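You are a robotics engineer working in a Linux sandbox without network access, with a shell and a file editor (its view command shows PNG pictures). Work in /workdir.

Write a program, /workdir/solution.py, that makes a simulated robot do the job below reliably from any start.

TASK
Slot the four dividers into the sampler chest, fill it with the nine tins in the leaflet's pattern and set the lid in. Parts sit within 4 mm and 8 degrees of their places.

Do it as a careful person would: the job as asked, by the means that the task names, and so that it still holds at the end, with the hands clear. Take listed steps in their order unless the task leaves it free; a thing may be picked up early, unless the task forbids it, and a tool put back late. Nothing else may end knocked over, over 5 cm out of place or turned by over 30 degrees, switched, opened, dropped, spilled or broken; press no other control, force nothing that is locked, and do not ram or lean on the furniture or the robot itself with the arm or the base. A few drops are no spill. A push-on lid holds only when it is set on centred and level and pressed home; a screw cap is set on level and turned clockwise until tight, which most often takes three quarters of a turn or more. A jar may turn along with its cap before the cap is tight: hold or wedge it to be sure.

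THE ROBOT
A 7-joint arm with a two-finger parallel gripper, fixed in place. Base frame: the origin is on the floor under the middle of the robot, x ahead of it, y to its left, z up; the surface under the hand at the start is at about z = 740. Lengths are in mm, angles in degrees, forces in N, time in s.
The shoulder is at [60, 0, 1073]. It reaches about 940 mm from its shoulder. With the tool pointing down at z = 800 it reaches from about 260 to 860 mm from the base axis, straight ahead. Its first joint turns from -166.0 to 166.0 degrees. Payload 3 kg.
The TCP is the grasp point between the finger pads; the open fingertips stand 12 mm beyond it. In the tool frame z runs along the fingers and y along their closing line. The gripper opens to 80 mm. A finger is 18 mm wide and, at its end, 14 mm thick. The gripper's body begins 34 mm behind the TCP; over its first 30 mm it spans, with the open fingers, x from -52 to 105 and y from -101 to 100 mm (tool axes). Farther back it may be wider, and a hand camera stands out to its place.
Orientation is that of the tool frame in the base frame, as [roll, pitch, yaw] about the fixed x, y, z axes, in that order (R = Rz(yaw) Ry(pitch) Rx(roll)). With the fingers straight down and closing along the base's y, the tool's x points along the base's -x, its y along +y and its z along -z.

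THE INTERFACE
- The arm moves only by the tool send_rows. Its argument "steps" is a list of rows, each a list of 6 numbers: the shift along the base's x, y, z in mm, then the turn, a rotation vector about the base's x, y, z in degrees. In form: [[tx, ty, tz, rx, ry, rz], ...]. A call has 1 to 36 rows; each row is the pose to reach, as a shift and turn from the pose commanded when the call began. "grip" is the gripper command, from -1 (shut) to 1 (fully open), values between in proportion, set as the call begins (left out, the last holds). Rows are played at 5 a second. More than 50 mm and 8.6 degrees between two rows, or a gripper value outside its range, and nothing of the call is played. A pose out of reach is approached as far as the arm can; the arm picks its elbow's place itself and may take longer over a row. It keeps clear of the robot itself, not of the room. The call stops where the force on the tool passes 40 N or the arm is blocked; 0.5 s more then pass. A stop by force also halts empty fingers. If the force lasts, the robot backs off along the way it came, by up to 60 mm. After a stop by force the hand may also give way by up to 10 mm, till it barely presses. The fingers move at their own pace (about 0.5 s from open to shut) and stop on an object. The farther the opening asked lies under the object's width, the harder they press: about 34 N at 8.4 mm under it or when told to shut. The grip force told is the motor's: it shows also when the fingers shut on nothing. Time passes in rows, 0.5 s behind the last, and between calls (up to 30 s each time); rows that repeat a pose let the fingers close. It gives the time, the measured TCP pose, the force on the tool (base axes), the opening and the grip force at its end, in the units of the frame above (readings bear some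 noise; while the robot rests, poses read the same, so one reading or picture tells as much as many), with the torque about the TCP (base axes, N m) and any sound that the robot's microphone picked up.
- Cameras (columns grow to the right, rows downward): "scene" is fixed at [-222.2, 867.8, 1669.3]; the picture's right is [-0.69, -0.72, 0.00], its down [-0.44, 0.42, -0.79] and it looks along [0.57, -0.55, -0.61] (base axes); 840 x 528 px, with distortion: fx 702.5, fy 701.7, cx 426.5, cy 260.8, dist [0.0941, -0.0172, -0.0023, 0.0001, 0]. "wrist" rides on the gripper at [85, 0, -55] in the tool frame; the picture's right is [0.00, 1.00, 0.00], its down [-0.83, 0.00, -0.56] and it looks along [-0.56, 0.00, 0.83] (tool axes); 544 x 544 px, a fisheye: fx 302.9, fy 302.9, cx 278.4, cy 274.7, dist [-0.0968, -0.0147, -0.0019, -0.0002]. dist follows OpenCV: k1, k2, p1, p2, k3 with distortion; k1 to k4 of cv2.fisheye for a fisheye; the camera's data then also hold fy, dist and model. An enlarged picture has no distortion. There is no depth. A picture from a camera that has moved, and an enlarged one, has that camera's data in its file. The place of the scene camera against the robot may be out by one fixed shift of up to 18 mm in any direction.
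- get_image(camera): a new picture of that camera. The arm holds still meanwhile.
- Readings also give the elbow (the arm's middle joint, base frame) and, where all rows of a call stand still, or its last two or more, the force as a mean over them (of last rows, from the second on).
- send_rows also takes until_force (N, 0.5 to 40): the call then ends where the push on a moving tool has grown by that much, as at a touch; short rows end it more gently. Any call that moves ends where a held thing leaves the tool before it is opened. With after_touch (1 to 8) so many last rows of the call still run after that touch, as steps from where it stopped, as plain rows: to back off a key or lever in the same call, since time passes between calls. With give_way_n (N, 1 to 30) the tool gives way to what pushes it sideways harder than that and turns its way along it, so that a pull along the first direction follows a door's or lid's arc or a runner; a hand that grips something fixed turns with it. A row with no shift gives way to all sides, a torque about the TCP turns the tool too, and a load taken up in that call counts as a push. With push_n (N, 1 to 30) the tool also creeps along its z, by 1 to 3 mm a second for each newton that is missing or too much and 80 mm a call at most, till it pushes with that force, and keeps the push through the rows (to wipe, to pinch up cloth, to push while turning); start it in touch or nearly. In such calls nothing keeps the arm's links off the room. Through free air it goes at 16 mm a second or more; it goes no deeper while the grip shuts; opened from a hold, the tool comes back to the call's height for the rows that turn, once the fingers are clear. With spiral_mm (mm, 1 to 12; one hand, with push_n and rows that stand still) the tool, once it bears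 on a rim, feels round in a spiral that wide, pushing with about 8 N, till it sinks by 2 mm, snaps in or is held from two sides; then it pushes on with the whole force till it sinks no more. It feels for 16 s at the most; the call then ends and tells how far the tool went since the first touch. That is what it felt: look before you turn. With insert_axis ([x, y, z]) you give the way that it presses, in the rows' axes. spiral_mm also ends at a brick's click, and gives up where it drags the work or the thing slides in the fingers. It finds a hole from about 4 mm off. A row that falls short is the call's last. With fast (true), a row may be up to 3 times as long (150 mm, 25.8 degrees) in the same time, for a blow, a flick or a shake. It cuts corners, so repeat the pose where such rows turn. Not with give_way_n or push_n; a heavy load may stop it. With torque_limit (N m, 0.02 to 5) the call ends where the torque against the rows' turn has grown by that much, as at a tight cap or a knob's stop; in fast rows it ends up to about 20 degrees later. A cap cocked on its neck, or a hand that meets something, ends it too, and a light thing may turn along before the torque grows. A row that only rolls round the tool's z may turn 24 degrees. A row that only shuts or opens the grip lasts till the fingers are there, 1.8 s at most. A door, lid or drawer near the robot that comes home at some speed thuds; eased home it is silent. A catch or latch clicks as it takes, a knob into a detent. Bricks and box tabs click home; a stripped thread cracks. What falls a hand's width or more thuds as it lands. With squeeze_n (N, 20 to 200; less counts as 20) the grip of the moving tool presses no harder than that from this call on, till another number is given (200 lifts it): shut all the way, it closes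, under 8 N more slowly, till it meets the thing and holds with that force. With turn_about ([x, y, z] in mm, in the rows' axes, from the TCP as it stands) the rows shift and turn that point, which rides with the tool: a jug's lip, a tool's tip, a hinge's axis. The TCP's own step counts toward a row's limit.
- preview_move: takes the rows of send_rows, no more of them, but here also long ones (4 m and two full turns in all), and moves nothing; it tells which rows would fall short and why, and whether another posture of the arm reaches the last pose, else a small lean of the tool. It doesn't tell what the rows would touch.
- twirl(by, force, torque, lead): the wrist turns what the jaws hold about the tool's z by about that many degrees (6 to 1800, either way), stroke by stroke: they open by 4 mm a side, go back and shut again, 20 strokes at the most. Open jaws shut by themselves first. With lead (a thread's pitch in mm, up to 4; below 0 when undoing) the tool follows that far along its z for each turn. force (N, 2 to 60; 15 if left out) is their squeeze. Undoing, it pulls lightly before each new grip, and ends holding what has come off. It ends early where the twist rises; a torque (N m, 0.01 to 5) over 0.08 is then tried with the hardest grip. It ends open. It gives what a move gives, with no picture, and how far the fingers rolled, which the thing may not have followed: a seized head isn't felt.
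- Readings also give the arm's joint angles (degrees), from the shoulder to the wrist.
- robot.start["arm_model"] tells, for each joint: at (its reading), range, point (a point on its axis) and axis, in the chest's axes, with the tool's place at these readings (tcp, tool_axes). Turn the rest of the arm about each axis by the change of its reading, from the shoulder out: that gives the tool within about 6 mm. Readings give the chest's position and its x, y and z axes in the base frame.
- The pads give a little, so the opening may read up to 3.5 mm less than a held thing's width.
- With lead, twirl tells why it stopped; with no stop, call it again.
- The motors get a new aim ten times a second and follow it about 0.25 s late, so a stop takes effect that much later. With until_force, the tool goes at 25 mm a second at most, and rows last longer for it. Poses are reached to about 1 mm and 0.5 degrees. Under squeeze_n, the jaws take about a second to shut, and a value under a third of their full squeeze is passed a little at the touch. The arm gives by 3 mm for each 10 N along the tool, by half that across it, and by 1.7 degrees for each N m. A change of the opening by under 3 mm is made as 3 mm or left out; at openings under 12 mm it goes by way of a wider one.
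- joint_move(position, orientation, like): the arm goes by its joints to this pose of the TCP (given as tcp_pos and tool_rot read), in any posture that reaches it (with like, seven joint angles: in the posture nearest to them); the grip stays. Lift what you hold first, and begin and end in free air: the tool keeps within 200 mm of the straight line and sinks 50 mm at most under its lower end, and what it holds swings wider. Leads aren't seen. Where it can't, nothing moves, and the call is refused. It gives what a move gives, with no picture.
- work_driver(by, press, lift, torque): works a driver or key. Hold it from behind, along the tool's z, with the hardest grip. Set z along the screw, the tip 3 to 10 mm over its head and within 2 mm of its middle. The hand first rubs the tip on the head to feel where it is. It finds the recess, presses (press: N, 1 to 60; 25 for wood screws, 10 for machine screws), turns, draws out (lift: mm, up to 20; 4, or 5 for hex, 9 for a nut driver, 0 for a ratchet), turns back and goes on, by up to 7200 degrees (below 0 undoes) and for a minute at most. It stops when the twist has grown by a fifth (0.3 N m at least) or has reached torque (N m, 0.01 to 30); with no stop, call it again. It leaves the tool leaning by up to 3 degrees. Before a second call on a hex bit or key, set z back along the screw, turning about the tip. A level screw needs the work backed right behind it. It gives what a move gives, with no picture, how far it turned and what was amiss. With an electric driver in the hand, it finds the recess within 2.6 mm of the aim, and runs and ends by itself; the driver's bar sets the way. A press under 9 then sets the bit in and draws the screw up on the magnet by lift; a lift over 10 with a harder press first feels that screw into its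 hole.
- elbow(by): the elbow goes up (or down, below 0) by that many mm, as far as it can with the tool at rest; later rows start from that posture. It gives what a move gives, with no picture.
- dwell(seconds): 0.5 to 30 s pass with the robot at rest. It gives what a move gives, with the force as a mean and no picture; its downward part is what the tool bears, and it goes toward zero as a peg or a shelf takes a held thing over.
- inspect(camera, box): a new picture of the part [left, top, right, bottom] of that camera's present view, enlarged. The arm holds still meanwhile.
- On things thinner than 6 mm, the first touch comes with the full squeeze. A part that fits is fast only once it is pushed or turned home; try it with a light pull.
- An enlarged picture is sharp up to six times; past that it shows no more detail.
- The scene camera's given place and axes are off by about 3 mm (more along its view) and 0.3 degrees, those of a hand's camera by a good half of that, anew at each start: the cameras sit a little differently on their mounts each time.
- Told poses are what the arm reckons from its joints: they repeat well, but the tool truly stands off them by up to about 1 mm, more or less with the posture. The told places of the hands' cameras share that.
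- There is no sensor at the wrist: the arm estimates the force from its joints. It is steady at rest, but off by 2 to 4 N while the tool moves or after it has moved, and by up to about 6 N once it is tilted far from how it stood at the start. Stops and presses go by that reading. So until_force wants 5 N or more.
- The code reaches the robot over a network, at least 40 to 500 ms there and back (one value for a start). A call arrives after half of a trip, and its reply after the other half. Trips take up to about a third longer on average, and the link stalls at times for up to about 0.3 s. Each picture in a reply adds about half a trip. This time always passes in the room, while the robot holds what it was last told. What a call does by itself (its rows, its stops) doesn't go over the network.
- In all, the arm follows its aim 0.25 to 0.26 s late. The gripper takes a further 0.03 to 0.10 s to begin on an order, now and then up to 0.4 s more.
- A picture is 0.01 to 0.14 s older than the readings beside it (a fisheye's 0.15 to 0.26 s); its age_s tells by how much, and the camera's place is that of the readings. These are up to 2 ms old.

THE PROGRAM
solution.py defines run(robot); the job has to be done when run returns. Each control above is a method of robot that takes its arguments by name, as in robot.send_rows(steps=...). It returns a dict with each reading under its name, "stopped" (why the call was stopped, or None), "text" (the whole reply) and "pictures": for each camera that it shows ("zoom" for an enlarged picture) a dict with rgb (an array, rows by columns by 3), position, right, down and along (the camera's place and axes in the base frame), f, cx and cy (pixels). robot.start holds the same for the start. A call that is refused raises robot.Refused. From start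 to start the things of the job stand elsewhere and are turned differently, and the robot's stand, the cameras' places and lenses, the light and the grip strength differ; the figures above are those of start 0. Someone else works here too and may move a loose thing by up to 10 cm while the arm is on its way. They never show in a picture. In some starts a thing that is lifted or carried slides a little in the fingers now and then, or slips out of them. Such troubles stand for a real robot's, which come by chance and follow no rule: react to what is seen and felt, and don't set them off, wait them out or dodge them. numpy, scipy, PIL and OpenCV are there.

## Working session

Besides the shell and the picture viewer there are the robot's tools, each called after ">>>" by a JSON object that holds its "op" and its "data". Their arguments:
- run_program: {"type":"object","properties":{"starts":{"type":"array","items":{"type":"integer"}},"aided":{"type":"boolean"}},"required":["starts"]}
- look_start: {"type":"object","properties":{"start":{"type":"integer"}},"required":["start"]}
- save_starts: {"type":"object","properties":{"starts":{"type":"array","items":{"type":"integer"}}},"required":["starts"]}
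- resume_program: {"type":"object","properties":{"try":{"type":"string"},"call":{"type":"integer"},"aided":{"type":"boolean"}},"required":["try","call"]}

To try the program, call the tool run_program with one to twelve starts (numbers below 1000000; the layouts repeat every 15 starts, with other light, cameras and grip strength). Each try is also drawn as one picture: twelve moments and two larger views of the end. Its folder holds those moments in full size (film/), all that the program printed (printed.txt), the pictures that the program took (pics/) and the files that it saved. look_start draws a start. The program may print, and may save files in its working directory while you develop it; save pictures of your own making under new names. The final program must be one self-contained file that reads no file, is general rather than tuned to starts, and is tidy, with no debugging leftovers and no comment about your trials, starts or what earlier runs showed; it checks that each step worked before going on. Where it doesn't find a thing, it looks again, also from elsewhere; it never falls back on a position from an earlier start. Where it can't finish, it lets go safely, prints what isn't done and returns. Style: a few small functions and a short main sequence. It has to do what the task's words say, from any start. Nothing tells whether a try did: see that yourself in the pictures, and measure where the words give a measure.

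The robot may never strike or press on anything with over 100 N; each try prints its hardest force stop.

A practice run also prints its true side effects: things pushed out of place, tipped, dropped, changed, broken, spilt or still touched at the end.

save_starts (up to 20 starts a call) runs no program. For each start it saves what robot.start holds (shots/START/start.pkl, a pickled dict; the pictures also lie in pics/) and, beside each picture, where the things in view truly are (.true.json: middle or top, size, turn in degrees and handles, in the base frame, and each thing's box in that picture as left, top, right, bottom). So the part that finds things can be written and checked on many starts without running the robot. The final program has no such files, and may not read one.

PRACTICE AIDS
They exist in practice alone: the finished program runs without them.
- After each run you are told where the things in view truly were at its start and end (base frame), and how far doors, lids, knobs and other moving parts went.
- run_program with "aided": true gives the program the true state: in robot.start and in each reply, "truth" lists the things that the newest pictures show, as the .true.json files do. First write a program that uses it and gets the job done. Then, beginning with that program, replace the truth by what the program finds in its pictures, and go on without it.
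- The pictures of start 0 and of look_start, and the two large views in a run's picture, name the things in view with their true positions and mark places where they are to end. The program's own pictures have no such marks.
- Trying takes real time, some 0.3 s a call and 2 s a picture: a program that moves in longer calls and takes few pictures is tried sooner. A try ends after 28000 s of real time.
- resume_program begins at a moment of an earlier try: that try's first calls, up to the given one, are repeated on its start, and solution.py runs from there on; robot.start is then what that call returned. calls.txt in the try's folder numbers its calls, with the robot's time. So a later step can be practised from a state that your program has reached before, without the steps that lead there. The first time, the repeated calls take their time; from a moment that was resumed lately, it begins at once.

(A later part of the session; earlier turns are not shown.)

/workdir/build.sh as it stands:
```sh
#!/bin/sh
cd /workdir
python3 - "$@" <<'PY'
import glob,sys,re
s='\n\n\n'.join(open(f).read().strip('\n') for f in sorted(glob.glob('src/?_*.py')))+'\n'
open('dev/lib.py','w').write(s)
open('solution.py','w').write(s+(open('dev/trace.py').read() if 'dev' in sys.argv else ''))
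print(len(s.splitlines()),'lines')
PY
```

```bash
cd /workdir; ./build.sh; wc -l solution.py; ls runs | tail -20; grep '^shove\|^pick_up\|^    -> ' runs/030_*/trace.txt | cut -c1-200 | head -100
```

```text
1430 lines
1430 solution.py
026_start2023
027_start2008
028_start153
028_start154
028_start155
028_start156
028_start163
028_start178
029_start155
029_start157
029_start158
029_start159
029_start160
029_start161
030_start155
030_start157
030_start158
030_start159
030_start160
030_start161
runs/030_start155/trace.txt:    -> long divider[198.24 565.63 748.   -32.97   0.     0.  ]
runs/030_start155/trace.txt:    -> long divider[198.23 566.4  748.   146.77   0.    -0.  ]
runs/030_start155/trace.txt:    -> long divider[197.96 566.15 748.   146.82   0.    -0.  ]
runs/030_start155/trace.txt:pick_up long divider[197.96 566.15 748.   146.82   0.    -0.  ] MOVE cost 2.2 w3 open 21 hold [ 0.  0. 44. -0.  0.  0.] entry [197.96 566.15 792.   146.82   0.    -0.  ] to
runs/030_start155/trace.txt:    -> long divider[175.76 532.34 748.   -33.1    0.     0.  ]
runs/030_start155/trace.txt:    -> long divider[174.59 532.6  748.   146.89  -0.    -0.  ]
runs/030_start155/trace.txt:    -> long divider[174.24 531.88 748.   146.81  -0.    -0.  ]
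runs/030_start155/trace.txt:pick_up long divider[174.24 531.88 748.   146.81  -0.    -0.  ] MOVE cost 2.2 w3 open 21 hold [ 0.  0. 44. -0.  0.  0.] entry [174.24 531.88 792.   146.81  -0.    -0.  ] to
runs/030_start155/trace.txt:    -> short divider[153.67 498.22 748.   -33.17   0.     0.  ]
runs/030_start155/trace.txt:    -> short divider[153.16 497.99 748.   -33.13  -0.     0.  ]
runs/030_start155/trace.txt:    -> short divider[152.81 496.61 748.   -33.12  -0.     0.  ]
runs/030_start155/trace.txt:pick_up short divider[152.81 496.61 748.   -33.12  -0.     0.  ] MOVE cost 2.3 w3 open 21 hold [  0.   0.  44. 180.   0.   0.] entry [152.81 496.61 792.   146.88   0.    -0
runs/030_start155/trace.txt:    -> short divider[130.12 461.45 748.   -32.97   0.     0.  ]
runs/030_start155/trace.txt:    -> short divider[129.84 463.44 748.   -32.97  -0.    -0.  ]
runs/030_start155/trace.txt:    -> short divider[131.51 464.5  748.   -33.11  -0.    -0.  ]
runs/030_start155/trace.txt:pick_up short divider[131.51 464.5  748.   -33.11  -0.    -0.  ] MOVE cost 1.9 w3 open 21 hold [  0.   0.  44. 180.   0.   0.] entry [131.51 464.5  792.   146.89   0.     0
runs/030_start157/trace.txt:    -> long divider[211.61 647.77 748.   -17.73   0.     0.  ]
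runs/030_start157/trace.txt:    -> long divider[211.23 647.47 748.   -17.33  -0.     0.  ]
runs/030_start157/trace.txt:    -> long divider[210.98 645.11 748.   -17.62  -0.     0.  ]
runs/030_start157/trace.txt:pick_up long divider[210.98 645.11 748.   -17.62  -0.     0.  ] MOVE cost 2.4 w3 open 21 hold [  0.   0.  44. 180.   0.   0.] entry [210.98 645.11 792.   162.38   0.    -0.
runs/030_start157/trace.txt:    -> long divider[197.92 603.86 748.   -17.75   0.     0.  ]
runs/030_start157/trace.txt:    -> long divider[196.64 603.03 748.   162.01   0.    -0.  ]
runs/030_start157/trace.txt:    -> long divider[196.37 601.35 748.   161.71   0.    -0.  ]
runs/030_start157/trace.txt:pick_up long divider[196.37 601.35 748.   161.71   0.    -0.  ] MOVE cost 2.4 w3 open 21 hold [ 0.  0. 44. -0.  0.  0.] entry [196.36 601.35 792.   161.71   0.    -0.  ] to
runs/030_start157/trace.txt:    -> short divider[183.89 560.18 748.   -18.07   0.     0.  ]
runs/030_start157/trace.txt:pick_up short divider[183.89 560.18 748.   -18.07   0.     0.  ] MOVE cost 2.2 w3 open 21 hold [  0.   0.  44. 180.   0.   0.] entry [183.89 560.18 792.   161.93   0.     0
runs/030_start157/trace.txt:    -> short divider[171.48 522.04 748.   -18.16   0.     0.  ]
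runs/030_start157/trace.txt:    -> short divider[170.67 524.13 748.   162.1    0.     0.01]
runs/030_start157/trace.txt:    -> short divider[171.76 526.01 748.   161.91   0.     0.01]
runs/030_start157/trace.txt:pick_up short divider[171.76 526.01 748.   161.91   0.     0.01] MOVE cost 2.0 w3 open 21 hold [ 0.  0. 44. -0.  0.  0.] entry [171.76 526.02 792.   161.91   0.     0.01] t
runs/030_start158/trace.txt:    -> long divider[175.35 721.48 748.   -35.14   0.     0.  ]
runs/030_start158/trace.txt:    -> long divider[175.83 723.28 748.   144.86  -0.     0.  ]
runs/030_start158/trace.txt:    -> long divider[177.16 724.77 748.   144.57  -0.     0.  ]
runs/030_start158/trace.txt:pick_up long divider[177.16 724.77 748.   144.57  -0.     0.  ] MOVE cost 2.3 w3 open 21 hold [ 0.  0. 44. -0.  0.  0.] entry [177.17 724.77 792.   144.57  -0.     0.  ] to
runs/030_start158/trace.txt:    -> long divider[155.6  694.51 748.   -35.44   0.     0.  ]
runs/030_start158/trace.txt:    -> long divider[155.92 695.49 748.   -35.17   0.    -0.  ]
runs/030_start158/trace.txt:    -> long divider[156.88 696.9  748.   -35.35   0.    -0.  ]
runs/030_start158/trace.txt:pick_up long divider[156.88 696.9  748.   -35.35   0.    -0.  ] MOVE cost 2.3 w3 open 21 hold [  0.   0.  44. 180.   0.   0.] entry [156.88 696.91 792.   144.65  -0.     0.
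runs/030_start158/trace.txt:    -> short divider[135.85 666.65 748.   -35.51   0.     0.  ]
runs/030_start158/trace.txt:    -> short divider[134.52 664.99 748.   144.61   0.    -0.  ]
runs/030_start158/trace.txt:    -> short divider[134.   663.96 748.   144.38   0.    -0.  ]
runs/030_start158/trace.txt:pick_up short divider[134.   663.96 748.   144.38   0.    -0.  ] MOVE cost 2.2 w3 open 21 hold [ 0.  0. 44. -0.  0.  0.] entry [134.   663.96 792.   144.38   0.    -0.  ] t
runs/030_start158/trace.txt:    -> short divider[110.19 631.84 748.   -35.87   0.     0.  ]
runs/030_start158/trace.txt:pick_up short divider[110.19 631.84 748.   -35.87   0.     0.  ] MOVE cost 1.8 w3 open 21 hold [  0.   0.  44. 180.   0.   0.] entry [110.19 631.84 792.   144.13   0.     0
runs/030_start159/trace.txt:    -> long divider[115.53 595.27 748.   -46.84   0.     0.  ]
runs/030_start159/trace.txt:    -> long divider[115.83 597.03 748.   133.32   0.     0.  ]
runs/030_start159/trace.txt:    -> long divider[117.32 597.73 748.   133.28   0.     0.  ]
runs/030_start159/trace.txt:pick_up long divider[117.32 597.73 748.   133.28   0.     0.  ] MOVE cost 2.7 w3 open 21 hold [ 0.  0. 44. -0.  0.  0.] entry [117.32 597.73 792.   133.28   0.     0.  ] to
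runs/030_start159/trace.txt:    -> long divider[ 89.71 572.13 748.   -46.88   0.     0.  ]
runs/030_start159/trace.txt:    -> long divider[ 90.53 573.8  748.   -46.86  -0.    -0.01]
runs/030_start159/trace.txt:    -> long divider[ 92.1  574.79 748.   -46.97  -0.    -0.01]
runs/030_start159/trace.txt:pick_up long divider[ 92.1  574.79 748.   -46.97  -0.    -0.01] MOVE cost 2.4 w3 open 21 hold [  0.   0.  44. 180.   0.   0.] entry [ 92.1  574.79 792.   133.03   0.     0.
runs/030_start159/trace.txt:    -> short divider[ 61.29 545.61 748.   -46.69   0.     0.  ]
runs/030_start159/trace.txt:    -> short divider[ 63.07 546.6  748.   133.36   0.     0.01]
runs/030_start159/trace.txt:    -> short divider[ 64.67 547.77 748.   133.1    0.     0.01]
runs/030_start159/trace.txt:pick_up short divider[ 64.67 547.77 748.   133.1    0.     0.01] MOVE cost 2.1 w3 open 21 hold [ 0.  0. 44. -0.  0.  0.] entry [ 64.67 547.78 792.   133.1    0.     0.01] t
runs/030_start159/trace.txt:    -> short divider[ 31.57 518.94 748.   -46.73   0.     0.  ]
runs/030_start159/trace.txt:    -> short divider[ 30.54 518.69 748.   -46.5   -0.     0.  ]
runs/030_start159/trace.txt:    -> short divider[ 29.5  517.51 748.   -46.7   -0.     0.  ]
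runs/030_start159/trace.txt:pick_up short divider[ 29.5  517.51 748.   -46.7   -0.     0.  ] MOVE cost 1.7 w3 open 21 hold [  0.   0.  44. 180.   0.   0.] entry [ 29.5  517.51 792.   133.3    0.    -0
runs/030_start160/trace.txt:    -> long divider[177.59 695.77 748.   -14.34   0.     0.  ]
runs/030_start160/trace.txt:    -> long divider[177.7  695.86 748.   165.68   0.    -0.  ]
runs/030_start160/trace.txt:    -> long divider[178.14 694.78 748.   165.67   0.    -0.  ]
runs/030_start160/trace.txt:pick_up long divider[178.14 694.78 748.   165.67   0.    -0.  ] MOVE cost 2.2 w3 open 21 hold [ 0.  0. 44. -0.  0.  0.] entry [178.14 694.78 792.   165.67   0.    -0.  ] to
runs/030_start160/trace.txt:    -> long divider[167.79 656.73 748.   -14.23   0.     0.  ]
runs/030_start160/trace.txt:    -> long divider[167.91 658.02 748.   -14.1   -0.    -0.  ]
runs/030_start160/trace.txt:    -> long divider[168.12 659.49 748.   -14.42  -0.    -0.  ]
runs/030_start160/trace.txt:pick_up long divider[168.12 659.49 748.   -14.42  -0.    -0.  ] MOVE cost 2.2 w3 open 21 hold [  0.   0.  44. 180.   0.   0.] entry [168.12 659.5  792.   165.58   0.     0.
runs/030_start160/trace.txt:    -> short divider[159.3  623.64 748.   -14.51   0.     0.  ]
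runs/030_start160/trace.txt:    -> short divider[159.24 624.89 748.   165.85   0.     0.01]
runs/030_start160/trace.txt:    -> short divider[159.72 627.03 748.   165.57   0.     0.01]
runs/030_start160/trace.txt:pick_up short divider[159.72 627.03 748.   165.57   0.     0.01] MOVE cost 2.4 w3 open 21 hold [ 0.  0. 44. -0.  0.  0.] entry [159.72 627.03 792.   165.57   0.     0.01] t
runs/030_start160/trace.txt:    -> short divider[149.4  585.23 748.   -14.22   0.     0.  ]
runs/030_start160/trace.txt:pick_up short divider[149.4  585.23 748.   -14.22   0.     0.  ] MOVE cost 2.0 w3 open 21 hold [  0.   0.  44. 180.   0.   0.] entry [149.4  585.23 792.   165.78   0.     0
runs/030_start161/trace.txt:    -> long divider[159.43 741.77 748.   -43.88   0.     0.  ]
runs/030_start161/trace.txt:    -> long divider[159.64 741.67 748.   -43.63  -0.    -0.  ]
runs/030_start161/trace.txt:    -> long divider[160.2  741.91 748.   -43.88  -0.    -0.  ]
runs/030_start161/trace.txt:pick_up long divider[160.2  741.91 748.   -43.88  -0.    -0.  ] MOVE cost 2.2 w3 open 21 hold [  0.   0.  44. 180.   0.   0.] entry [160.2  741.91 792.   136.12   0.     0.
runs/030_start161/trace.txt:    -> long divider[133.2  714.18 748.   -44.4    0.     0.  ]
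runs/030_start161/trace.txt:    -> long divider[131.78 713.46 748.   135.71   0.    -0.  ]
runs/030_start161/trace.txt:    -> long divider[131.55 713.18 748.   135.63   0.    -0.  ]
runs/030_start161/trace.txt:pick_up long divider[131.55 713.18 748.   135.63   0.    -0.  ] MOVE cost 2.2 w3 open 21 hold [ 0.  0. 44. -0.  0.  0.] entry [131.55 713.18 792.   135.63   0.    -0.  ] to
runs/030_start161/trace.txt:    -> short divider[102.09 682.6  748.   -44.16   0.     0.  ]
runs/030_start161/trace.txt:    -> short divider[103.94 682.25 748.   136.01  -0.     0.  ]
runs/030_start161/trace.txt:    -> short divider[105.07 683.37 748.   135.88  -0.     0.  ]
runs/030_start161/trace.txt:pick_up short divider[105.07 683.37 748.   135.88  -0.     0.  ] MOVE cost 2.3 w3 open 21 hold [ 0.  0. 44. -0.  0.  0.] entry [105.07 683.37 792.   135.88  -0.     0.  ] t
runs/030_start161/trace.txt:    -> short divider[ 76.07 655.56 748.   -44.25   0.     0.  ]
runs/030_start161/trace.txt:    -> short divider[ 77.62 655.1  748.   -43.9    0.    -0.  ]
runs/030_start161/trace.txt:    -> short divider[ 79.4  656.56 748.   -43.89   0.    -0.  ]
runs/030_start161/trace.txt:pick_up short divider[ 79.4  656.56 748.   -43.89   0.    -0.  ] MOVE cost 1.8 w3 open 21 hold [  0.   0.  44. 180.   0.   0.] entry [ 79.4  656.56 792.   136.11  -0.     0
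```

```bash
cd /workdir; cat src/a_geometry.py src/c_arm.py; cat build.sh inj.sh
```

```text
"""Assembles the tea sampler chest: four dividers, nine tins in the leaflet's pattern, the lid.

Poses are 4x4 matrices in the base frame (mm, degrees). A part's frame lies in the middle of its
foot, x along its length and z up. The hand's frame lies at the TCP, with z back along the
fingers, y along their closing line and x pointing away from the hand camera.
Shapes are arrays of boxes, each given by its lowest and its highest corner.
"""
import contextlib
import functools
import itertools
from dataclasses import dataclass, field

import cv2
import numpy as np
from scipy import fft, ndimage, spatial
from scipy.spatial.transform import Rotation

TABLE = 740.0
SHOULDER = np.array([60.0, 0.0, 1073.0])

CHEST = (184.3, 154.3, 72.0)
CHEST_WALL, CHEST_FLOOR, CHEST_LEDGE = 5.0, 5.0, 66.0
CELL_PITCH = (56.5, 46.5)
TIN = (50.0, 40.0, 58.0)
LONG, SHORT = (173.0, 3.0, 52.0), (143.0, 3.0, 52.0)
RACK, RACK_FLOOR = (120.0, 150.0, 22.0), 8.0
LID, KNOB = (173.0, 143.0, 4.0), (25.0, 25.0, 30.0)
SHEET, SHEET_LEAN = (423.0, 303.0), 30.0

CHANCE = np.random.default_rng(0)


class Mishap(Exception):
    """A step did not go as planned; the text says what was seen or felt."""


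# ---------------------------------------------------------------- poses and shapes

def pose(x=0.0, y=0.0, z=0.0, yaw=0.0, pitch=0.0, roll=0.0):
    T = np.eye(4)
    T[:3, :3] = Rotation.from_euler("ZXY", [yaw, roll, pitch], degrees=True).as_matrix()
    T[:3, 3] = x, y, z
    return T


def pivoted(turns, pivots, places):
    """Many poses: each has its turn and brings its pivot point to its place."""
    poses = np.tile(np.eye(4), (len(turns), 1, 1))
    poses[:, :3, :3], poses[:, :3, 3] = turns.as_matrix(), places - turns.apply(pivots)
    return poses


def apply(T, points):
    return np.asarray(points, float) @ T[:3, :3].T + T[:3, 3]


def between(A, B):
    """Pose B as seen from pose A."""
    return np.linalg.inv(A) @ B


def shifted(T, x=0.0, y=0.0, z=0.0):
    return T + np.outer((x, y, z, 0), (0, 0, 0, 1))


def blend(A, B, share):
    """The pose this share of the straight way from A to B."""
    D = between(A, B)
    D[:3, :3] = Rotation.from_rotvec(Rotation.from_matrix(D[:3, :3]).as_rotvec() * share).as_matrix()
    D[:3, 3] *= share
    return A @ D


def apart(A, B):
    """Distance and angle between two poses."""
    D = between(A, B)
    return np.linalg.norm(D[:3, 3]), np.degrees(Rotation.from_matrix(D[:3, :3]).magnitude())


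def near(A, B, distance, angle):
    return bool(np.all(np.less(apart(A, B), (distance, angle))))


def heading(T):
    return np.degrees(np.arctan2(T[1, 0], T[0, 0]))


def upright(T):
    return T[2, 2] > 0.997


def bearing(point):
    """The direction of a point from the arm's first joint."""
    return np.degrees(np.arctan2(point[1] - SHOULDER[1], point[0] - SHOULDER[0]))


def radial(distance, direction, z):
    """A pose at this distance and bearing from the arm's first joint, facing outward."""
    return pose(*SHOULDER[:2], z, direction) @ pose(distance)


def lattice(xs, ys, zs):
    return np.stack(np.meshgrid(xs, ys, zs, indexing="ij"), -1).reshape(-1, 3).astype(float)


def spread(low, high, step):
    """Points that fill a box, at most a step apart."""
    return lattice(*(np.linspace(a, b, int(np.ceil((b - a) / step)) + 1) for a, b in zip(low, high)))


def extent(size, margin=0.0):
    """The box of a part in its own frame."""
    x, y = size[0] / 2 + margin, size[1] / 2 + margin
    return np.array([(-x, -y, 0), (x, y, size[2])])


def gaps(T, shape, points):
    """How far each point lies outside a shape that stands at T."""
    local = T[:3, :3].T @ (np.reshape(points, (-1, 3)) - T[:3, 3]).T
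    outside = local - np.clip(local, shape[:, 0, :, None], shape[:, 1, :, None])
    return np.sqrt((outside ** 2).sum(1).min(0))


def lowest(T, shape):
    """The height of a shape's lowest corner."""
    return T[2, 3] + (shape * T[2, :3]).min(1).sum(1).min()


def above(T, shape, height):
    """T moved up or down until the shape's lowest corner is at this height."""
    return shifted(T, z=height - lowest(T, shape))


def upper_side(T, shape):
    """Points on those faces of a shape that look upward."""
    points = apply(T, np.concatenate([spread(*box, 9) for box in shape]))
    return points[gaps(T, shape, points + [0, 0, 1]) > 0.3]


def clearance(T, shape, obstacles):
    """Least distance from a shape to the obstacle points and to the table."""
    return gaps(T, shape, obstacles).min(initial=lowest(T, shape) - TABLE)
# ---------------------------------------------------------------- the hand's shape and reach

UPPER_ARM, FOREARM, TWISTS = 326.6, 392.8, (-95, 185)
BODY_BOXES = np.array([[(-34, -101, 34), (52, 101, 130)],
                       [(-105, -25, 34), (-34, 25, 100)],
                       [(-70, -70, 130), (70, 70, 300)]])


def finger_boxes(gap, stroke=0):
    """The fingers at an opening, with the room that each sweeps as it opens by a stroke."""
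    y = gap / 2
    one = np.array([[(-9, y, -12), (9, y + stroke + 14, 11)], [(-11, y + 3, 11), (11, y + stroke + 30, 34)]])
    return np.concatenate([one, np.sort(one * [1, -1, 1], axis=1)])


def polar(T):
    """Distance, bearing and height of the TCP; twist, lean and roll of the hand."""
    yaw, roll, pitch = Rotation.from_matrix(T[:3, :3]).as_euler("ZXY", degrees=True)
    direction = bearing(T[:3, 3])
    twist = (yaw - direction + 135) % 360 - 135
    return np.array([np.hypot(*(T[:2, 3] - SHOULDER[:2])), direction, T[2, 3], twist, pitch, roll])


def strain(T):
    """How hard a pose of the hand is for the arm: 0 when easy, over 1 when out of reach."""
    inward = (SHOULDER - T[:3, 3]) @ T[:3, :2]
    wrist = apply(T, (*88 * inward / np.hypot(*inward), 207)) - SHOULDER
    stretch, outward = np.linalg.norm(wrist), wrist[:2] / np.hypot(*wrist[:2])
    spanned = np.clip((stretch ** 2 + FOREARM ** 2 - UPPER_ARM ** 2) / (2 * stretch * FOREARM), -1, 1)
    slope = np.arccos(spanned) - np.arcsin(wrist[2] / stretch) + 0.21
    x, y = np.r_[np.cos(slope) * outward, -np.sin(slope)] @ T[:3, :2]
    bend = np.r_[np.sin(slope) * outward, np.cos(slope)] @ T[:3, 2]
    twist = (135 - np.degrees(np.arctan2(y, x))) % 360 - 135
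    return max(0, (stretch - 680) / 32, (360 - stretch) / 80, (abs(twist - 45) - 125) / 27, (0.3 - bend) / 0.18)


def sweep(A, B, bulge):
    """Rows from A to B round the arm's first joint, bulging inward and upward by so much."""
    a, b = polar(A), polar(B)

    def rows(count):
        shares = np.linspace(0, 1, count + 1)[:, None]
        way = a + shares * (b - a) + np.sin(np.pi * shares) * [-bulge[0], 0, bulge[1], 0, 0, 0]
        return [radial(*p[:3]) @ pose(0, 0, 0, *p[3:]) for p in way]

    steps = [np.divide(apart(P, Q), (36, 7.5)).max() for P, Q in itertools.pairwise(rows(12))]
    return rows(int(max(steps) * 12) + 1)[1:]


# ---------------------------------------------------------------- the arm

class Arm:
    """Moves the hand and takes its pictures; load is the part held, hold the hand's pose on it."""

    def __init__(self, robot):
        self.robot, self.mount, self.load, self.hold = robot, np.eye(4), None, None
        self.note(robot.start)
        self.aim = self.hand
        self.finder = View(robot.start["pictures"]["wrist"], self.hand, self.mount)

    def note(self, reply):
        tool = Rotation.from_euler("xyz", [reply["tool_rot"]], degrees=True)
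        self.hand = pivoted(tool, np.zeros(3), reply["tcp_pos"])[0] @ pose(pitch=180)
        self.gap = reply["finger_gap"]

    def play(self, poses, **options):
        """Goes through the poses; tells whether it came to the last one."""
        for first in range(0, len(poses), 36):
            batch, gap = poses[first:first + 36], self.gap
            turns = Rotation.from_matrix([P[:3, :3] @ self.aim[:3, :3].T for P in batch])
            rows = np.c_[[P[:3, 3] - self.aim[:3, 3] for P in batch], turns.as_rotvec(degrees=True)]
            reply = self.robot.send_rows(steps=rows.tolist(), **options)
            self.note(reply)
            arrived = not reply["stopped"] and near(self.hand, batch[-1], 4, 3)
            steady = arrived and near(self.hand, batch[-1], 1.3, 0.7)
            self.aim = blend(batch[-1], self.hand, 0.2) if steady else self.hand
            if self.load and (self.gap < max(gap / 2, 1) or "left the tool" in str(reply["stopped"])):
                self.unload()
                raise Mishap("it left the fingers")
            if not arrived:
                return False
        return True

    def slide(self, T, step=15.0, **options):
        """Goes straight to T; tells whether it got there."""
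        count = int(np.divide(apart(self.aim, T), (step, 5)).max()) + 1
        return self.play([blend(self.aim, T, (k + 1) / count) for k in range(count)], **options)

    def feel(self, T, step=4.0):
        """Goes slowly toward T and stops at a touch; gives how far over T it ends."""
        self.slide(T, step, until_force=10)
        return self.hand[2, 3] - T[2, 3]

    def probe(self):
        """Feels round in a small spiral for the opening under the load, and pushes it in."""
        self.play([self.aim] * 2, push_n=10, spiral_mm=4, insert_axis=[0, 0, -1])
        self.slide(shifted(self.aim, z=3))

    def grip(self, gap):
        self.play([self.aim], grip=min(gap / 40 - 1, 1))

    def shape(self):
        return np.r_[finger_boxes(self.gap), BODY_BOXES]

    def held(self):
        """The pose of the load."""
        return self.hand @ np.linalg.inv(self.hold)

    def unload(self):
        self.load.pose, self.load = self.held(), None

    def over(self, T, height):
        """T moved up or down until the hand and its load just clear this height."""
        depth = lowest(T, self.shape())
        if self.load:
            depth = min(depth, lowest(T @ np.linalg.inv(self.hold), self.load.kind.shape))
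        return shifted(T, z=height - depth)

    def room(self, T, obstacles):
        """Clearance of the hand and its load with the hand at T."""
        room = clearance(T, self.shape(), obstacles)
        if self.load:
            room = min(room, clearance(T @ np.linalg.inv(self.hold), self.load.kind.shape, obstacles))
        return room

    def free_way(self, T, obstacles):
        """The rows to T by the least detour that keeps its distance from the obstacles, if there is one."""
        wanted = min(self.room(self.aim, obstacles), self.room(T, obstacles), 18) - 3
        for bulge in sorted(itertools.product((0, 40, 90, 150, 230), (0, 25, 70, 150)), key=sum):
            way = sweep(self.aim, T, bulge)
            if all(strain(P) < 1.1 and self.room(P, obstacles) >= wanted for P in way[:-1]):
                return way + [T]
        return None

    def travel(self, T, obstacles, **options):
        """Goes to T through free air; where that fails, once more from a plain posture."""
        for _ in range(2):
            if (way := self.free_way(T, obstacles)) and self.play(way, **options):
                return
            self.untangle()
        raise Mishap("the arm has no free way")

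    def untangle(self):
        """Rises, and goes by the joints to a plain posture high over the table."""
        self.slide(self.over(self.aim, TABLE + 330))
        direction = bearing(self.hand[:3, 3])
        with contextlib.suppress(self.robot.Refused):
            self.note(self.robot.joint_move(position=radial(480, direction, TABLE + 400)[:3, 3].tolist(),
                                            orientation=[180, 0, direction - 180],
                                            like=[direction, 0, 0, 110, 0, 70, 0]))
            self.aim = self.hand

    def look(self, points=None):
        """A new picture, enlarged on the points where they fill little of it."""
        self.finder.seat = self.hand @ CAMERA
        uv = self.finder.pixels(points).clip(0, 543) if points is not None else None
        if uv is not None and 8 < np.ptp(uv, axis=0).min() and np.ptp(uv, axis=0).max() < 340:
            box = np.int32([uv.min(0), uv.max(0)]).ravel().tolist()
            picture = self.robot.inspect(camera="wrist", box=box)["pictures"]["zoom"]
        else:
            picture = self.robot.get_image(camera="wrist")["pictures"]["wrist"]
        view = View(picture, self.hand, self.mount)
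        for box in finger_boxes(self.gap):
            view.hide(apply(self.hand, spread(*box, 50)))
        return view
#!/bin/sh
cd /workdir
python3 - "$@" <<'PY'
import glob,sys,re
s='\n\n\n'.join(open(f).read().strip('\n') for f in sorted(glob.glob('src/?_*.py')))+'\n'
open('dev/lib.py','w').write(s)
open('solution.py','w').write(s+(open('dev/trace.py').read() if 'dev' in sys.argv else ''))
print(len(s.splitlines()),'lines')
PY
#!/bin/sh
# inj.sh "CHANCES=...; ROWS=...; STEPS=..."
cd /workdir; ./build.sh dev; cat dev/inject.py >> solution.py; echo "$1" >> solution.py; python3 -c "import ast;ast.parse(open('solution.py').read())"
```

```bash
cd /workdir; cat src/d_bench.py
```

```text
# ---------------------------------------------------------------- the parts

CUBE = Rotation.create_group("O")
LEANS = (0, 12, -12, 22, -22, 30, -30, 38, -38, 45, -45)


@dataclass(eq=False)
class Hold:
    """A way to hold a part: a spot on one of its faces, and the hand's pose on that spot."""
    spot: np.ndarray
    hand: np.ndarray
    width: float
    cost: float


@dataclass(eq=False)
class Kind:
    name: str
    colour: str
    shape: np.ndarray
    outline: np.ndarray
    marks: np.ndarray
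    holds: list

    def __post_init__(self):
        self.model, self.height = np.r_[self.outline, self.marks], self.shape[:, 1, 2].max()
        self.top, self.middle = self.model[self.model[:, FACE, 2] > 0.9], np.array([0, 0, self.height / 2])
        self.holds = sorted(self.holds, key=lambda hold: hold.cost)


@dataclass(eq=False)
class Part:
    """A loose part. It is lost while its pose is a guess; shunned are the grips that failed on it."""
    kind: Kind
    pose: np.ndarray
    lost: bool = False
    slid: bool = False
    shunned: list = field(default_factory=list)

    def __post_init__(self):
        self.origin = self.pose


def holds_at(spot, width, cost, shape, depths=(20, 12)):
    """Yields the holds at a spot that keep the hand's body off the part; a leaning or shallow one costs more."""
    points = np.concatenate([spread(*box, 6) for box in shape])
    for lean, depth in itertools.product(LEANS, depths):
        hand = above(pose(pitch=lean), finger_boxes(0), -depth)
        if gaps(spot @ hand, BODY_BOXES, points).min() > 3:
            yield Hold(spot, hand, width, cost + max(lean / 30, -lean / 15) + (20 - depth) / 4)


def box_holds(size):
    """Yields the holds on all faces of a box that fit between the fingers."""
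    for turn in pivoted(CUBE, np.zeros(3), (0, 0, size[2] / 2)):
        length, width, height = size @ np.abs(turn[:3, :3])
        for shift in (0, -0.326, 0.326, -0.44, 0.44) if width < 70 else ():
            yield from holds_at(turn @ pose(shift * length, 0, height / 2), width, 16 * shift ** 2 + 1 - turn[2, 2],
                                extent(size)[None], (20, 12, 4.5) if height < 5 else (20, 12))


LONG_DIVIDER, SHORT_DIVIDER = DIVIDERS = [
    Kind(name, "wood", extent(size)[None], divider_outline(size), divider_marks(size, *notch), box_holds(size))
    for name, size, notch in (("long divider", LONG, (28.25, 13)), ("short divider", SHORT, (23.25, -13)))]
TIN_HOLDS = list(box_holds(TIN))
TINS = {colour: Kind(f"{colour} tin", colour, extent(TIN)[None], tin_outline(colour), tin_marks(colour), TIN_HOLDS)
        for colour in PAINT_TINT}
LID_SHAPE = np.array([extent(LID), extent(KNOB)])
KNOB_HOLDS = [hold for turn in range(0, 360, 30) for hold in holds_at(pose(z=KNOB[2], yaw=turn), KNOB[0], 0, LID_SHAPE)]
COVER = Kind("lid", "gold", LID_SHAPE, LID_FRAME, LID_FRAME[:0], KNOB_HOLDS)

CELLS = [(column, row) for row in (1, 0, -1) for column in (-1, 0, 1)]
RACK_SLOTS = [(kind, pose(0, y, RACK_FLOOR))
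              for kind, y in ((LONG_DIVIDER, 60), (LONG_DIVIDER, 20), (SHORT_DIVIDER, -20), (SHORT_DIVIDER, -60))]
CHEST_SHAPE = np.array([extent((*CHEST[:2], CHEST_FLOOR))] + [
    np.sort(apply(side_face(CHEST, quarter), [(-x, -y, -CHEST_WALL), (x, y, 0)]), axis=0)
    for quarter in range(4) for x, y in [(CHEST[quarter % 2] / 2, CHEST[2] / 2)]])


# ---------------------------------------------------------------- finding things from above

def find_flat(views, model, area, what):
    """The pose of a level edge model that lies anywhere in the area."""
    T, score = match(views, model, area, 330, 600, 2, range(0, 180, 3))
    if score < 0.3:
        raise Mishap(f"the {what} is not to be seen")
    return fit(views, model, T, (5, 5, 0, 3, 0, 0), (5, 3))[0]


def find_leaflet(views, area):
    """The pose of the leaflet's foot: the spot where a white sheet best fills its outline."""
    table = table_tone(views)
    inside = lattice(np.linspace(-195, 195, 6), np.linspace(-135, 135, 4), [0])
    beside = lattice((-230, 230), (-135, -45, 45), [0])
    front = lattice(np.linspace(-195, 195, 6), [-20], [0])
    probes = np.r_[apply(SHEET_FACE, np.r_[inside, beside]), front]
    weights = np.r_[np.ones(len(inside)), -1.5 * np.ones(len(beside) + len(front))]
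    spots = raster(area @ pose(200), 300, 400, 20).reshape(-1, 1, 3)
    best = (-np.inf, None)
    for yaw in heading(area) - 90 + np.arange(-60, 61, 6):
        points = spots + apply(pose(yaw=yaw), probes)
        scores = sum((view.sees(points) & has_colour(view.sample(points), table, "white")) @ weights
                     for view in views)
        if scores.max() > best[0]:
            best = scores.max(), pose(*spots[scores.argmax(), 0], yaw)
    T, share = fit(views, SHEET_BORDER, best[1], (15, 15, 0, 5, 0, 0), (25, 12, 6))
    if share < 0.3:
        raise Mishap("the leaflet is not to be seen")
    return T


def read_pattern(views, leaflet):
    """The colour of each cell in the leaflet's plan of the chest from above."""
    inks = {"green": (0.1, -0.1), "red": (0.58, 0.0), "yellow": (0.35, -0.4)}
    patches = np.array([(101 + 26 * column, -105 + 21.5 * row, 0) for column, row in CELLS])
    points = apply(leaflet @ SHEET_FACE, patches[:, None] + lattice((-8, 8), (-6, 0, 6), [0]))
    tones = [view.sample(points) for view in views if view.sees(points).all()]
    if not tones:
        raise Mishap("the leaflet's plan is hidden")
    tones = np.median(np.concatenate(tones, 1), 1) - table_tone(views)
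    return [min(inks, key=lambda ink: np.hypot(*(np.subtract(inks[ink], (r - g, b - g)))))
            for r, g, b in tones]


def find_tins(views, area, kind, count):
    """The clearest tins of a kind that stand on the table."""
    points, found = raster(area, 380, 620, 3), []
    votes = ndimage.gaussian_filter(columns(views, points, kind.colour, (12, 25, 38, 50)), 3)
    peaks, last = ndimage.label((votes == ndimage.maximum_filter(votes, 25)) & (votes > 0.25))
    for peak in range(1, last + 1):
        T, score = match(views, kind.top, pose(*points[peaks == peak][0]), 26, 26, 1, range(0, 180, 6))
        if score > 0.17:
            found.append((score, Part(kind, T)))
    if len(found) < count:
        raise Mishap(f"a {kind.name} is not to be seen")
    return [part for _, part in sorted(found, key=lambda entry: -entry[0])[:count]]


def find_tall_things(views, area, known):
    """Points on the carton: brown columns that stand clear of the known things."""
    points = raster(area, 500, 700, 12)
    tall = ndimage.binary_opening(columns(views, points, "brown", (30, 60, 90, 120)) > 0.7, np.ones((3, 3)))
    for T, radius in known:
        tall &= np.linalg.norm(points - T[:3, 3], axis=-1) > radius
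    return points[tall] + [0, 0, 135]


def find_table(views, area):
    """The lines that bound the table top, as far as it is seen."""
    points = raster(area, 340, 620, 10)
    bare = ndimage.minimum_filter(ndimage.median_filter(columns(views, points, "table", [0]), 3), 7) > 0.4
    return spatial.ConvexHull(points[bare, :2]).equations


class Bench:
    """What is known of the table: the chest, the loose parts and what else is in the way."""

    def __init__(self, views, area):
        chest = find_flat(views, CHEST_BAND, area, "chest")
        self.chest = chest if chest[:3, 1] @ area[:3, 0] > 0 else chest @ pose(yaw=180)
        leaflet = find_leaflet(views, area)
        self.pattern, self.placed = read_pattern(views, leaflet), []
        dividers = np.concatenate([moved(T, kind.top) for kind, T in RACK_SLOTS])
        self.rack = match(views, ends_of(dividers), find_flat(views, dividers, area, "rack"), 25, 1, 1, (0, 180))[0]
        self.parts = [Part(kind, self.rack @ T) for kind, T in RACK_SLOTS]
        self.parts.append(Part(COVER, find_flat(views, LID_FRAME, area, "lid")))
        for colour, kind in TINS.items():
            self.parts += find_tins(views, area, kind, self.pattern.count(colour))
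        sheet = apply(leaflet @ SHEET_FACE, spread((-215, -150, 0), (215, 155, 0), 15))
        known = [(self.chest, 170), (self.rack, 160)] + [(part.pose, 60) for part in self.parts]
        self.fixtures = np.r_[sheet, find_tall_things(views, area, known)]
        self.edges, spots = find_table(views, area), raster(area, 300, 600, 10)
        self.bare = spots[self.on_table(spots, 50, (420, 790))]

    def on_table(self, points, margin, reach):
        """Which points lie over the table by this margin, and within this range of the arm's first joint."""
        inland = -(points[..., :2] @ self.edges[:, :2].T + self.edges[:, 2]).max(-1)
        distance = np.linalg.norm(points[..., :2] - SHOULDER[:2], axis=-1)
        return (inland > margin) & (distance > reach[0]) & (distance < reach[1])

    def refresh(self, views):
        """Measures anew those of the known things that near views show well; the dividers ride with the rack."""
        def refit(model, T, least, *others):
            close = [view for view in views if np.hypot(*(view.seat - T)[:2, 3]) < 330]
            fits = [fit(close, model, guess, (3, 3, 0, 2, 0, 0), (6, 3)) for guess in (T, *others) if len(close) > 1]
            return max([(T, least)] + fits, key=lambda entry: entry[1] + 0.06 * near(entry[0], T, 15, 10))[0]

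        rack = self.rack
        self.chest, self.rack = (refit(rim, T, 0.3, match(views, rim, T, 110, 110, 1.5, range(-30, 31, 2))[0])
                                 for rim, T in ((CHEST_RIM, self.chest), (RACK_RIM, rack)))
        for part in self.parts:
            if not part.lost:
                carried = self.rack @ between(rack, part.pose) if part.kind in DIVIDERS else part.pose
                part.pose = refit(part.kind.top, carried, 0.5)

    def over_rack(self, points, margin=0):
        return gaps(self.rack, extent((*RACK[:2], FAR), margin)[None], points) == 0

    def solids(self, but=None):
        """Pose, shape and colour of the chest, the rack and all parts but one."""
        return ([(self.chest, CHEST_SHAPE, "wood"), (self.rack, extent(RACK)[None], "brown")]
                + [(self.chest @ seat, kind.shape, kind.colour) for kind, seat in self.placed]
                + [(part.pose, part.kind.shape, part.kind.colour)
                   for part in self.parts if part is not but and not part.lost])

    def obstacles(self, but=None):
        return np.concatenate([upper_side(T, shape) for T, shape, _ in self.solids(but)] + [self.fixtures])

    def free_spots(self, part):
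        """The roomiest spots of the table, well apart."""
        room, spots = spatial.KDTree(self.obstacles(but=part)[:, :2]).query(self.bare[:, :2])[0], []
        while len(spots) < 5 and room.max(initial=0) > 45:
            spots.append(pose(*self.bare[room.argmax()]))
            room[np.linalg.norm(self.bare - spots[-1][:3, 3], axis=1) < 100] = 0
        return spots


# ---------------------------------------------------------------- finding a part that lies anyhow

class Search:
    """Looks for a part in any pose: it has to cover what shows its colour and is nothing known."""

    def __init__(self, views, kind, bench, table=None):
        self.views, self.kind, self.bench, self.probes = views, kind, bench, CHANCE.choice(kind.outline, 120)
        self.probes[:, POINT] -= CHANCE.uniform(1, 4 if kind is COVER else 18, (120, 1)) * self.probes[:, ACROSS]
        self.evidence, self.table = [], table_tone(views) if table is None else table
        clouds = [(apply(T, spread(*box, 3)), colour)
                  for T, shape, colour in bench.solids() for box in shape if colour != "gold"]
        alike = [cloud for cloud, colour in clouds if colour == kind.colour.replace("gold", "wood")]
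        for view in views:
            unknown = view.distances(np.concatenate(alike + [np.zeros((0, 3))])) == FAR
            coloured = ndimage.grey_closing(has_colour(view.tones, self.table, kind.colour), int(view.lens["f"] / 60))
            self.evidence.append(cv2.GaussianBlur(np.float32(np.where(coloured, unknown, -0.7)), (0, 0), 1))
            view.depth = np.minimum(view.depth, view.distances(np.concatenate([cloud for cloud, _ in clouds])) + 10)

    def support(self, points):
        """What each view says for or against the part being at these points."""
        return np.array([view.sees(points) * view.sample(points, evidence)
                         for view, evidence in zip(self.views, self.evidence)])

    def likeness(self, poses):
        probes = moved(poses, self.probes)
        sights = np.array([view.seat[:3, 3] - probes[..., POINT, :] for view in self.views])
        facing = (sights * probes[..., FACE, :]).sum(-1) / np.linalg.norm(sights, axis=-1)
        return (np.maximum(facing, 0) * self.support(probes[..., POINT, :])).sum(0).mean(1)

    def raised(self, poses):
        """The poses, lifted out of the table where they dip into it."""
        depths = (self.kind.shape[0] * poses[:, None, 2, :3]).min(1).sum(1)
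        poses[:, 2, 3] = np.maximum(poses[:, 2, 3], TABLE - 1 - depths)
        return poses

    def climb(self, poses, step, keep):
        """Improves the best of the poses by random nudges; gives them, the best first."""
        poses = poses[np.argsort(-self.likeness(poses))[:keep]]
        scores, levers = self.likeness(poses), np.linalg.norm(self.kind.shape[0, 1] * (1 - np.eye(3)), axis=1)
        for _ in range(30):
            nudges = CHANCE.normal(size=(keep, 6)) * step * CHANCE.choice([0, 0.4, 1.5], (keep, 6))
            pivots = CHANCE.choice(self.probes[:, POINT], keep)
            turns = Rotation.from_rotvec(nudges[:, 3:] / levers)
            tried = self.raised(poses @ pivoted(turns, pivots, pivots + nudges[:, :3]))
            gains = np.maximum(self.likeness(tried) - scores, 0)
            poses[gains > 0], scores = tried[gains > 0], scores + gains
        return poses[np.argsort(-scores)]

    def guesses(self, point, radius, count=10000):
        """The likeliest poses round a point that differ from each other."""
        layers = (raster(pose(*point[:2], TABLE + z), radius, radius, 4) for z in range(2, 130, 4))
        spots = np.concatenate([layer[self.support(layer).sum(0) > 1.4] for layer in layers])
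        clear = spatial.KDTree(self.bench.fixtures[:, :2]).query(spots[:, :2])[0] > 15
        spots, guesses = spots[clear & self.bench.on_table(spots, -60, (300, 900))], []
        if len(spots):
            tilts = Rotation.from_rotvec(CHANCE.normal(size=(count, 3)) * CHANCE.choice([0, 0.4], (count, 1)))
            yaws = Rotation.from_euler("z", CHANCE.uniform(0, 2 * np.pi, (count, 1)))
            turns = tilts * yaws * CUBE[CHANCE.integers(len(CUBE), size=count)]
            pivots = CHANCE.choice(self.probes[:, POINT], count)
            poses = self.raised(pivoted(turns, pivots, CHANCE.choice(spots, count)))
            for step, keep in ((10, 500), (5, 200), (2.5, 100)):
                poses = self.climb(poses, step, keep)
            while len(poses) and len(guesses) < 4:
                guesses.append(poses[0])
                middles = poses[:, :3, :3] @ self.kind.middle + poses[:, :3, 3]
                poses = poses[np.linalg.norm(middles - middles[0], axis=1) > 5]
        return guesses

    def best_of(self, guesses):
        """Fits each guess to the edges; gives the best pose, its share of edges and how credible it is."""
        poses, shares = map(np.array, zip(*(
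            fit(self.views, self.kind.model, T, (3, 3, 3, 4, 4, 4), (6, 3), about=T @ pose(*self.kind.middle))
            for T in guesses)))
        probes = moved(poses, self.probes)[..., POINT, :]
        taken = np.min([gaps(T, shape, probes) for T, shape, _ in self.bench.solids()], 0) < 1.5
        credit = self.likeness(poses) + 0.1 - 0.3 * taken.reshape(len(poses), -1).mean(1)
        if self.kind is COVER:  # its gold is close to the chest's wood, so clear edges vouch for it as well
            credit = np.maximum(credit, shares - 0.65)
        best = np.argmax(shares * np.sqrt(credit.clip(0)) * np.where(poses[:, 2, 2] < -0.9, 0.87, 1))
        return poses[best], shares[best], credit[best]

    def result(self, guesses):
        """The best of the guesses, turned over in whichever way shows the part's marks."""
        T, size = self.best_of(guesses)[0], np.ptp(self.kind.shape[0], axis=0)
        flips = pivoted(CUBE, self.kind.middle, self.kind.middle)
        return self.best_of(T @ flips[np.abs(size @ np.abs(flips[:, :3, :3]) - size).max(1) < 20])
```

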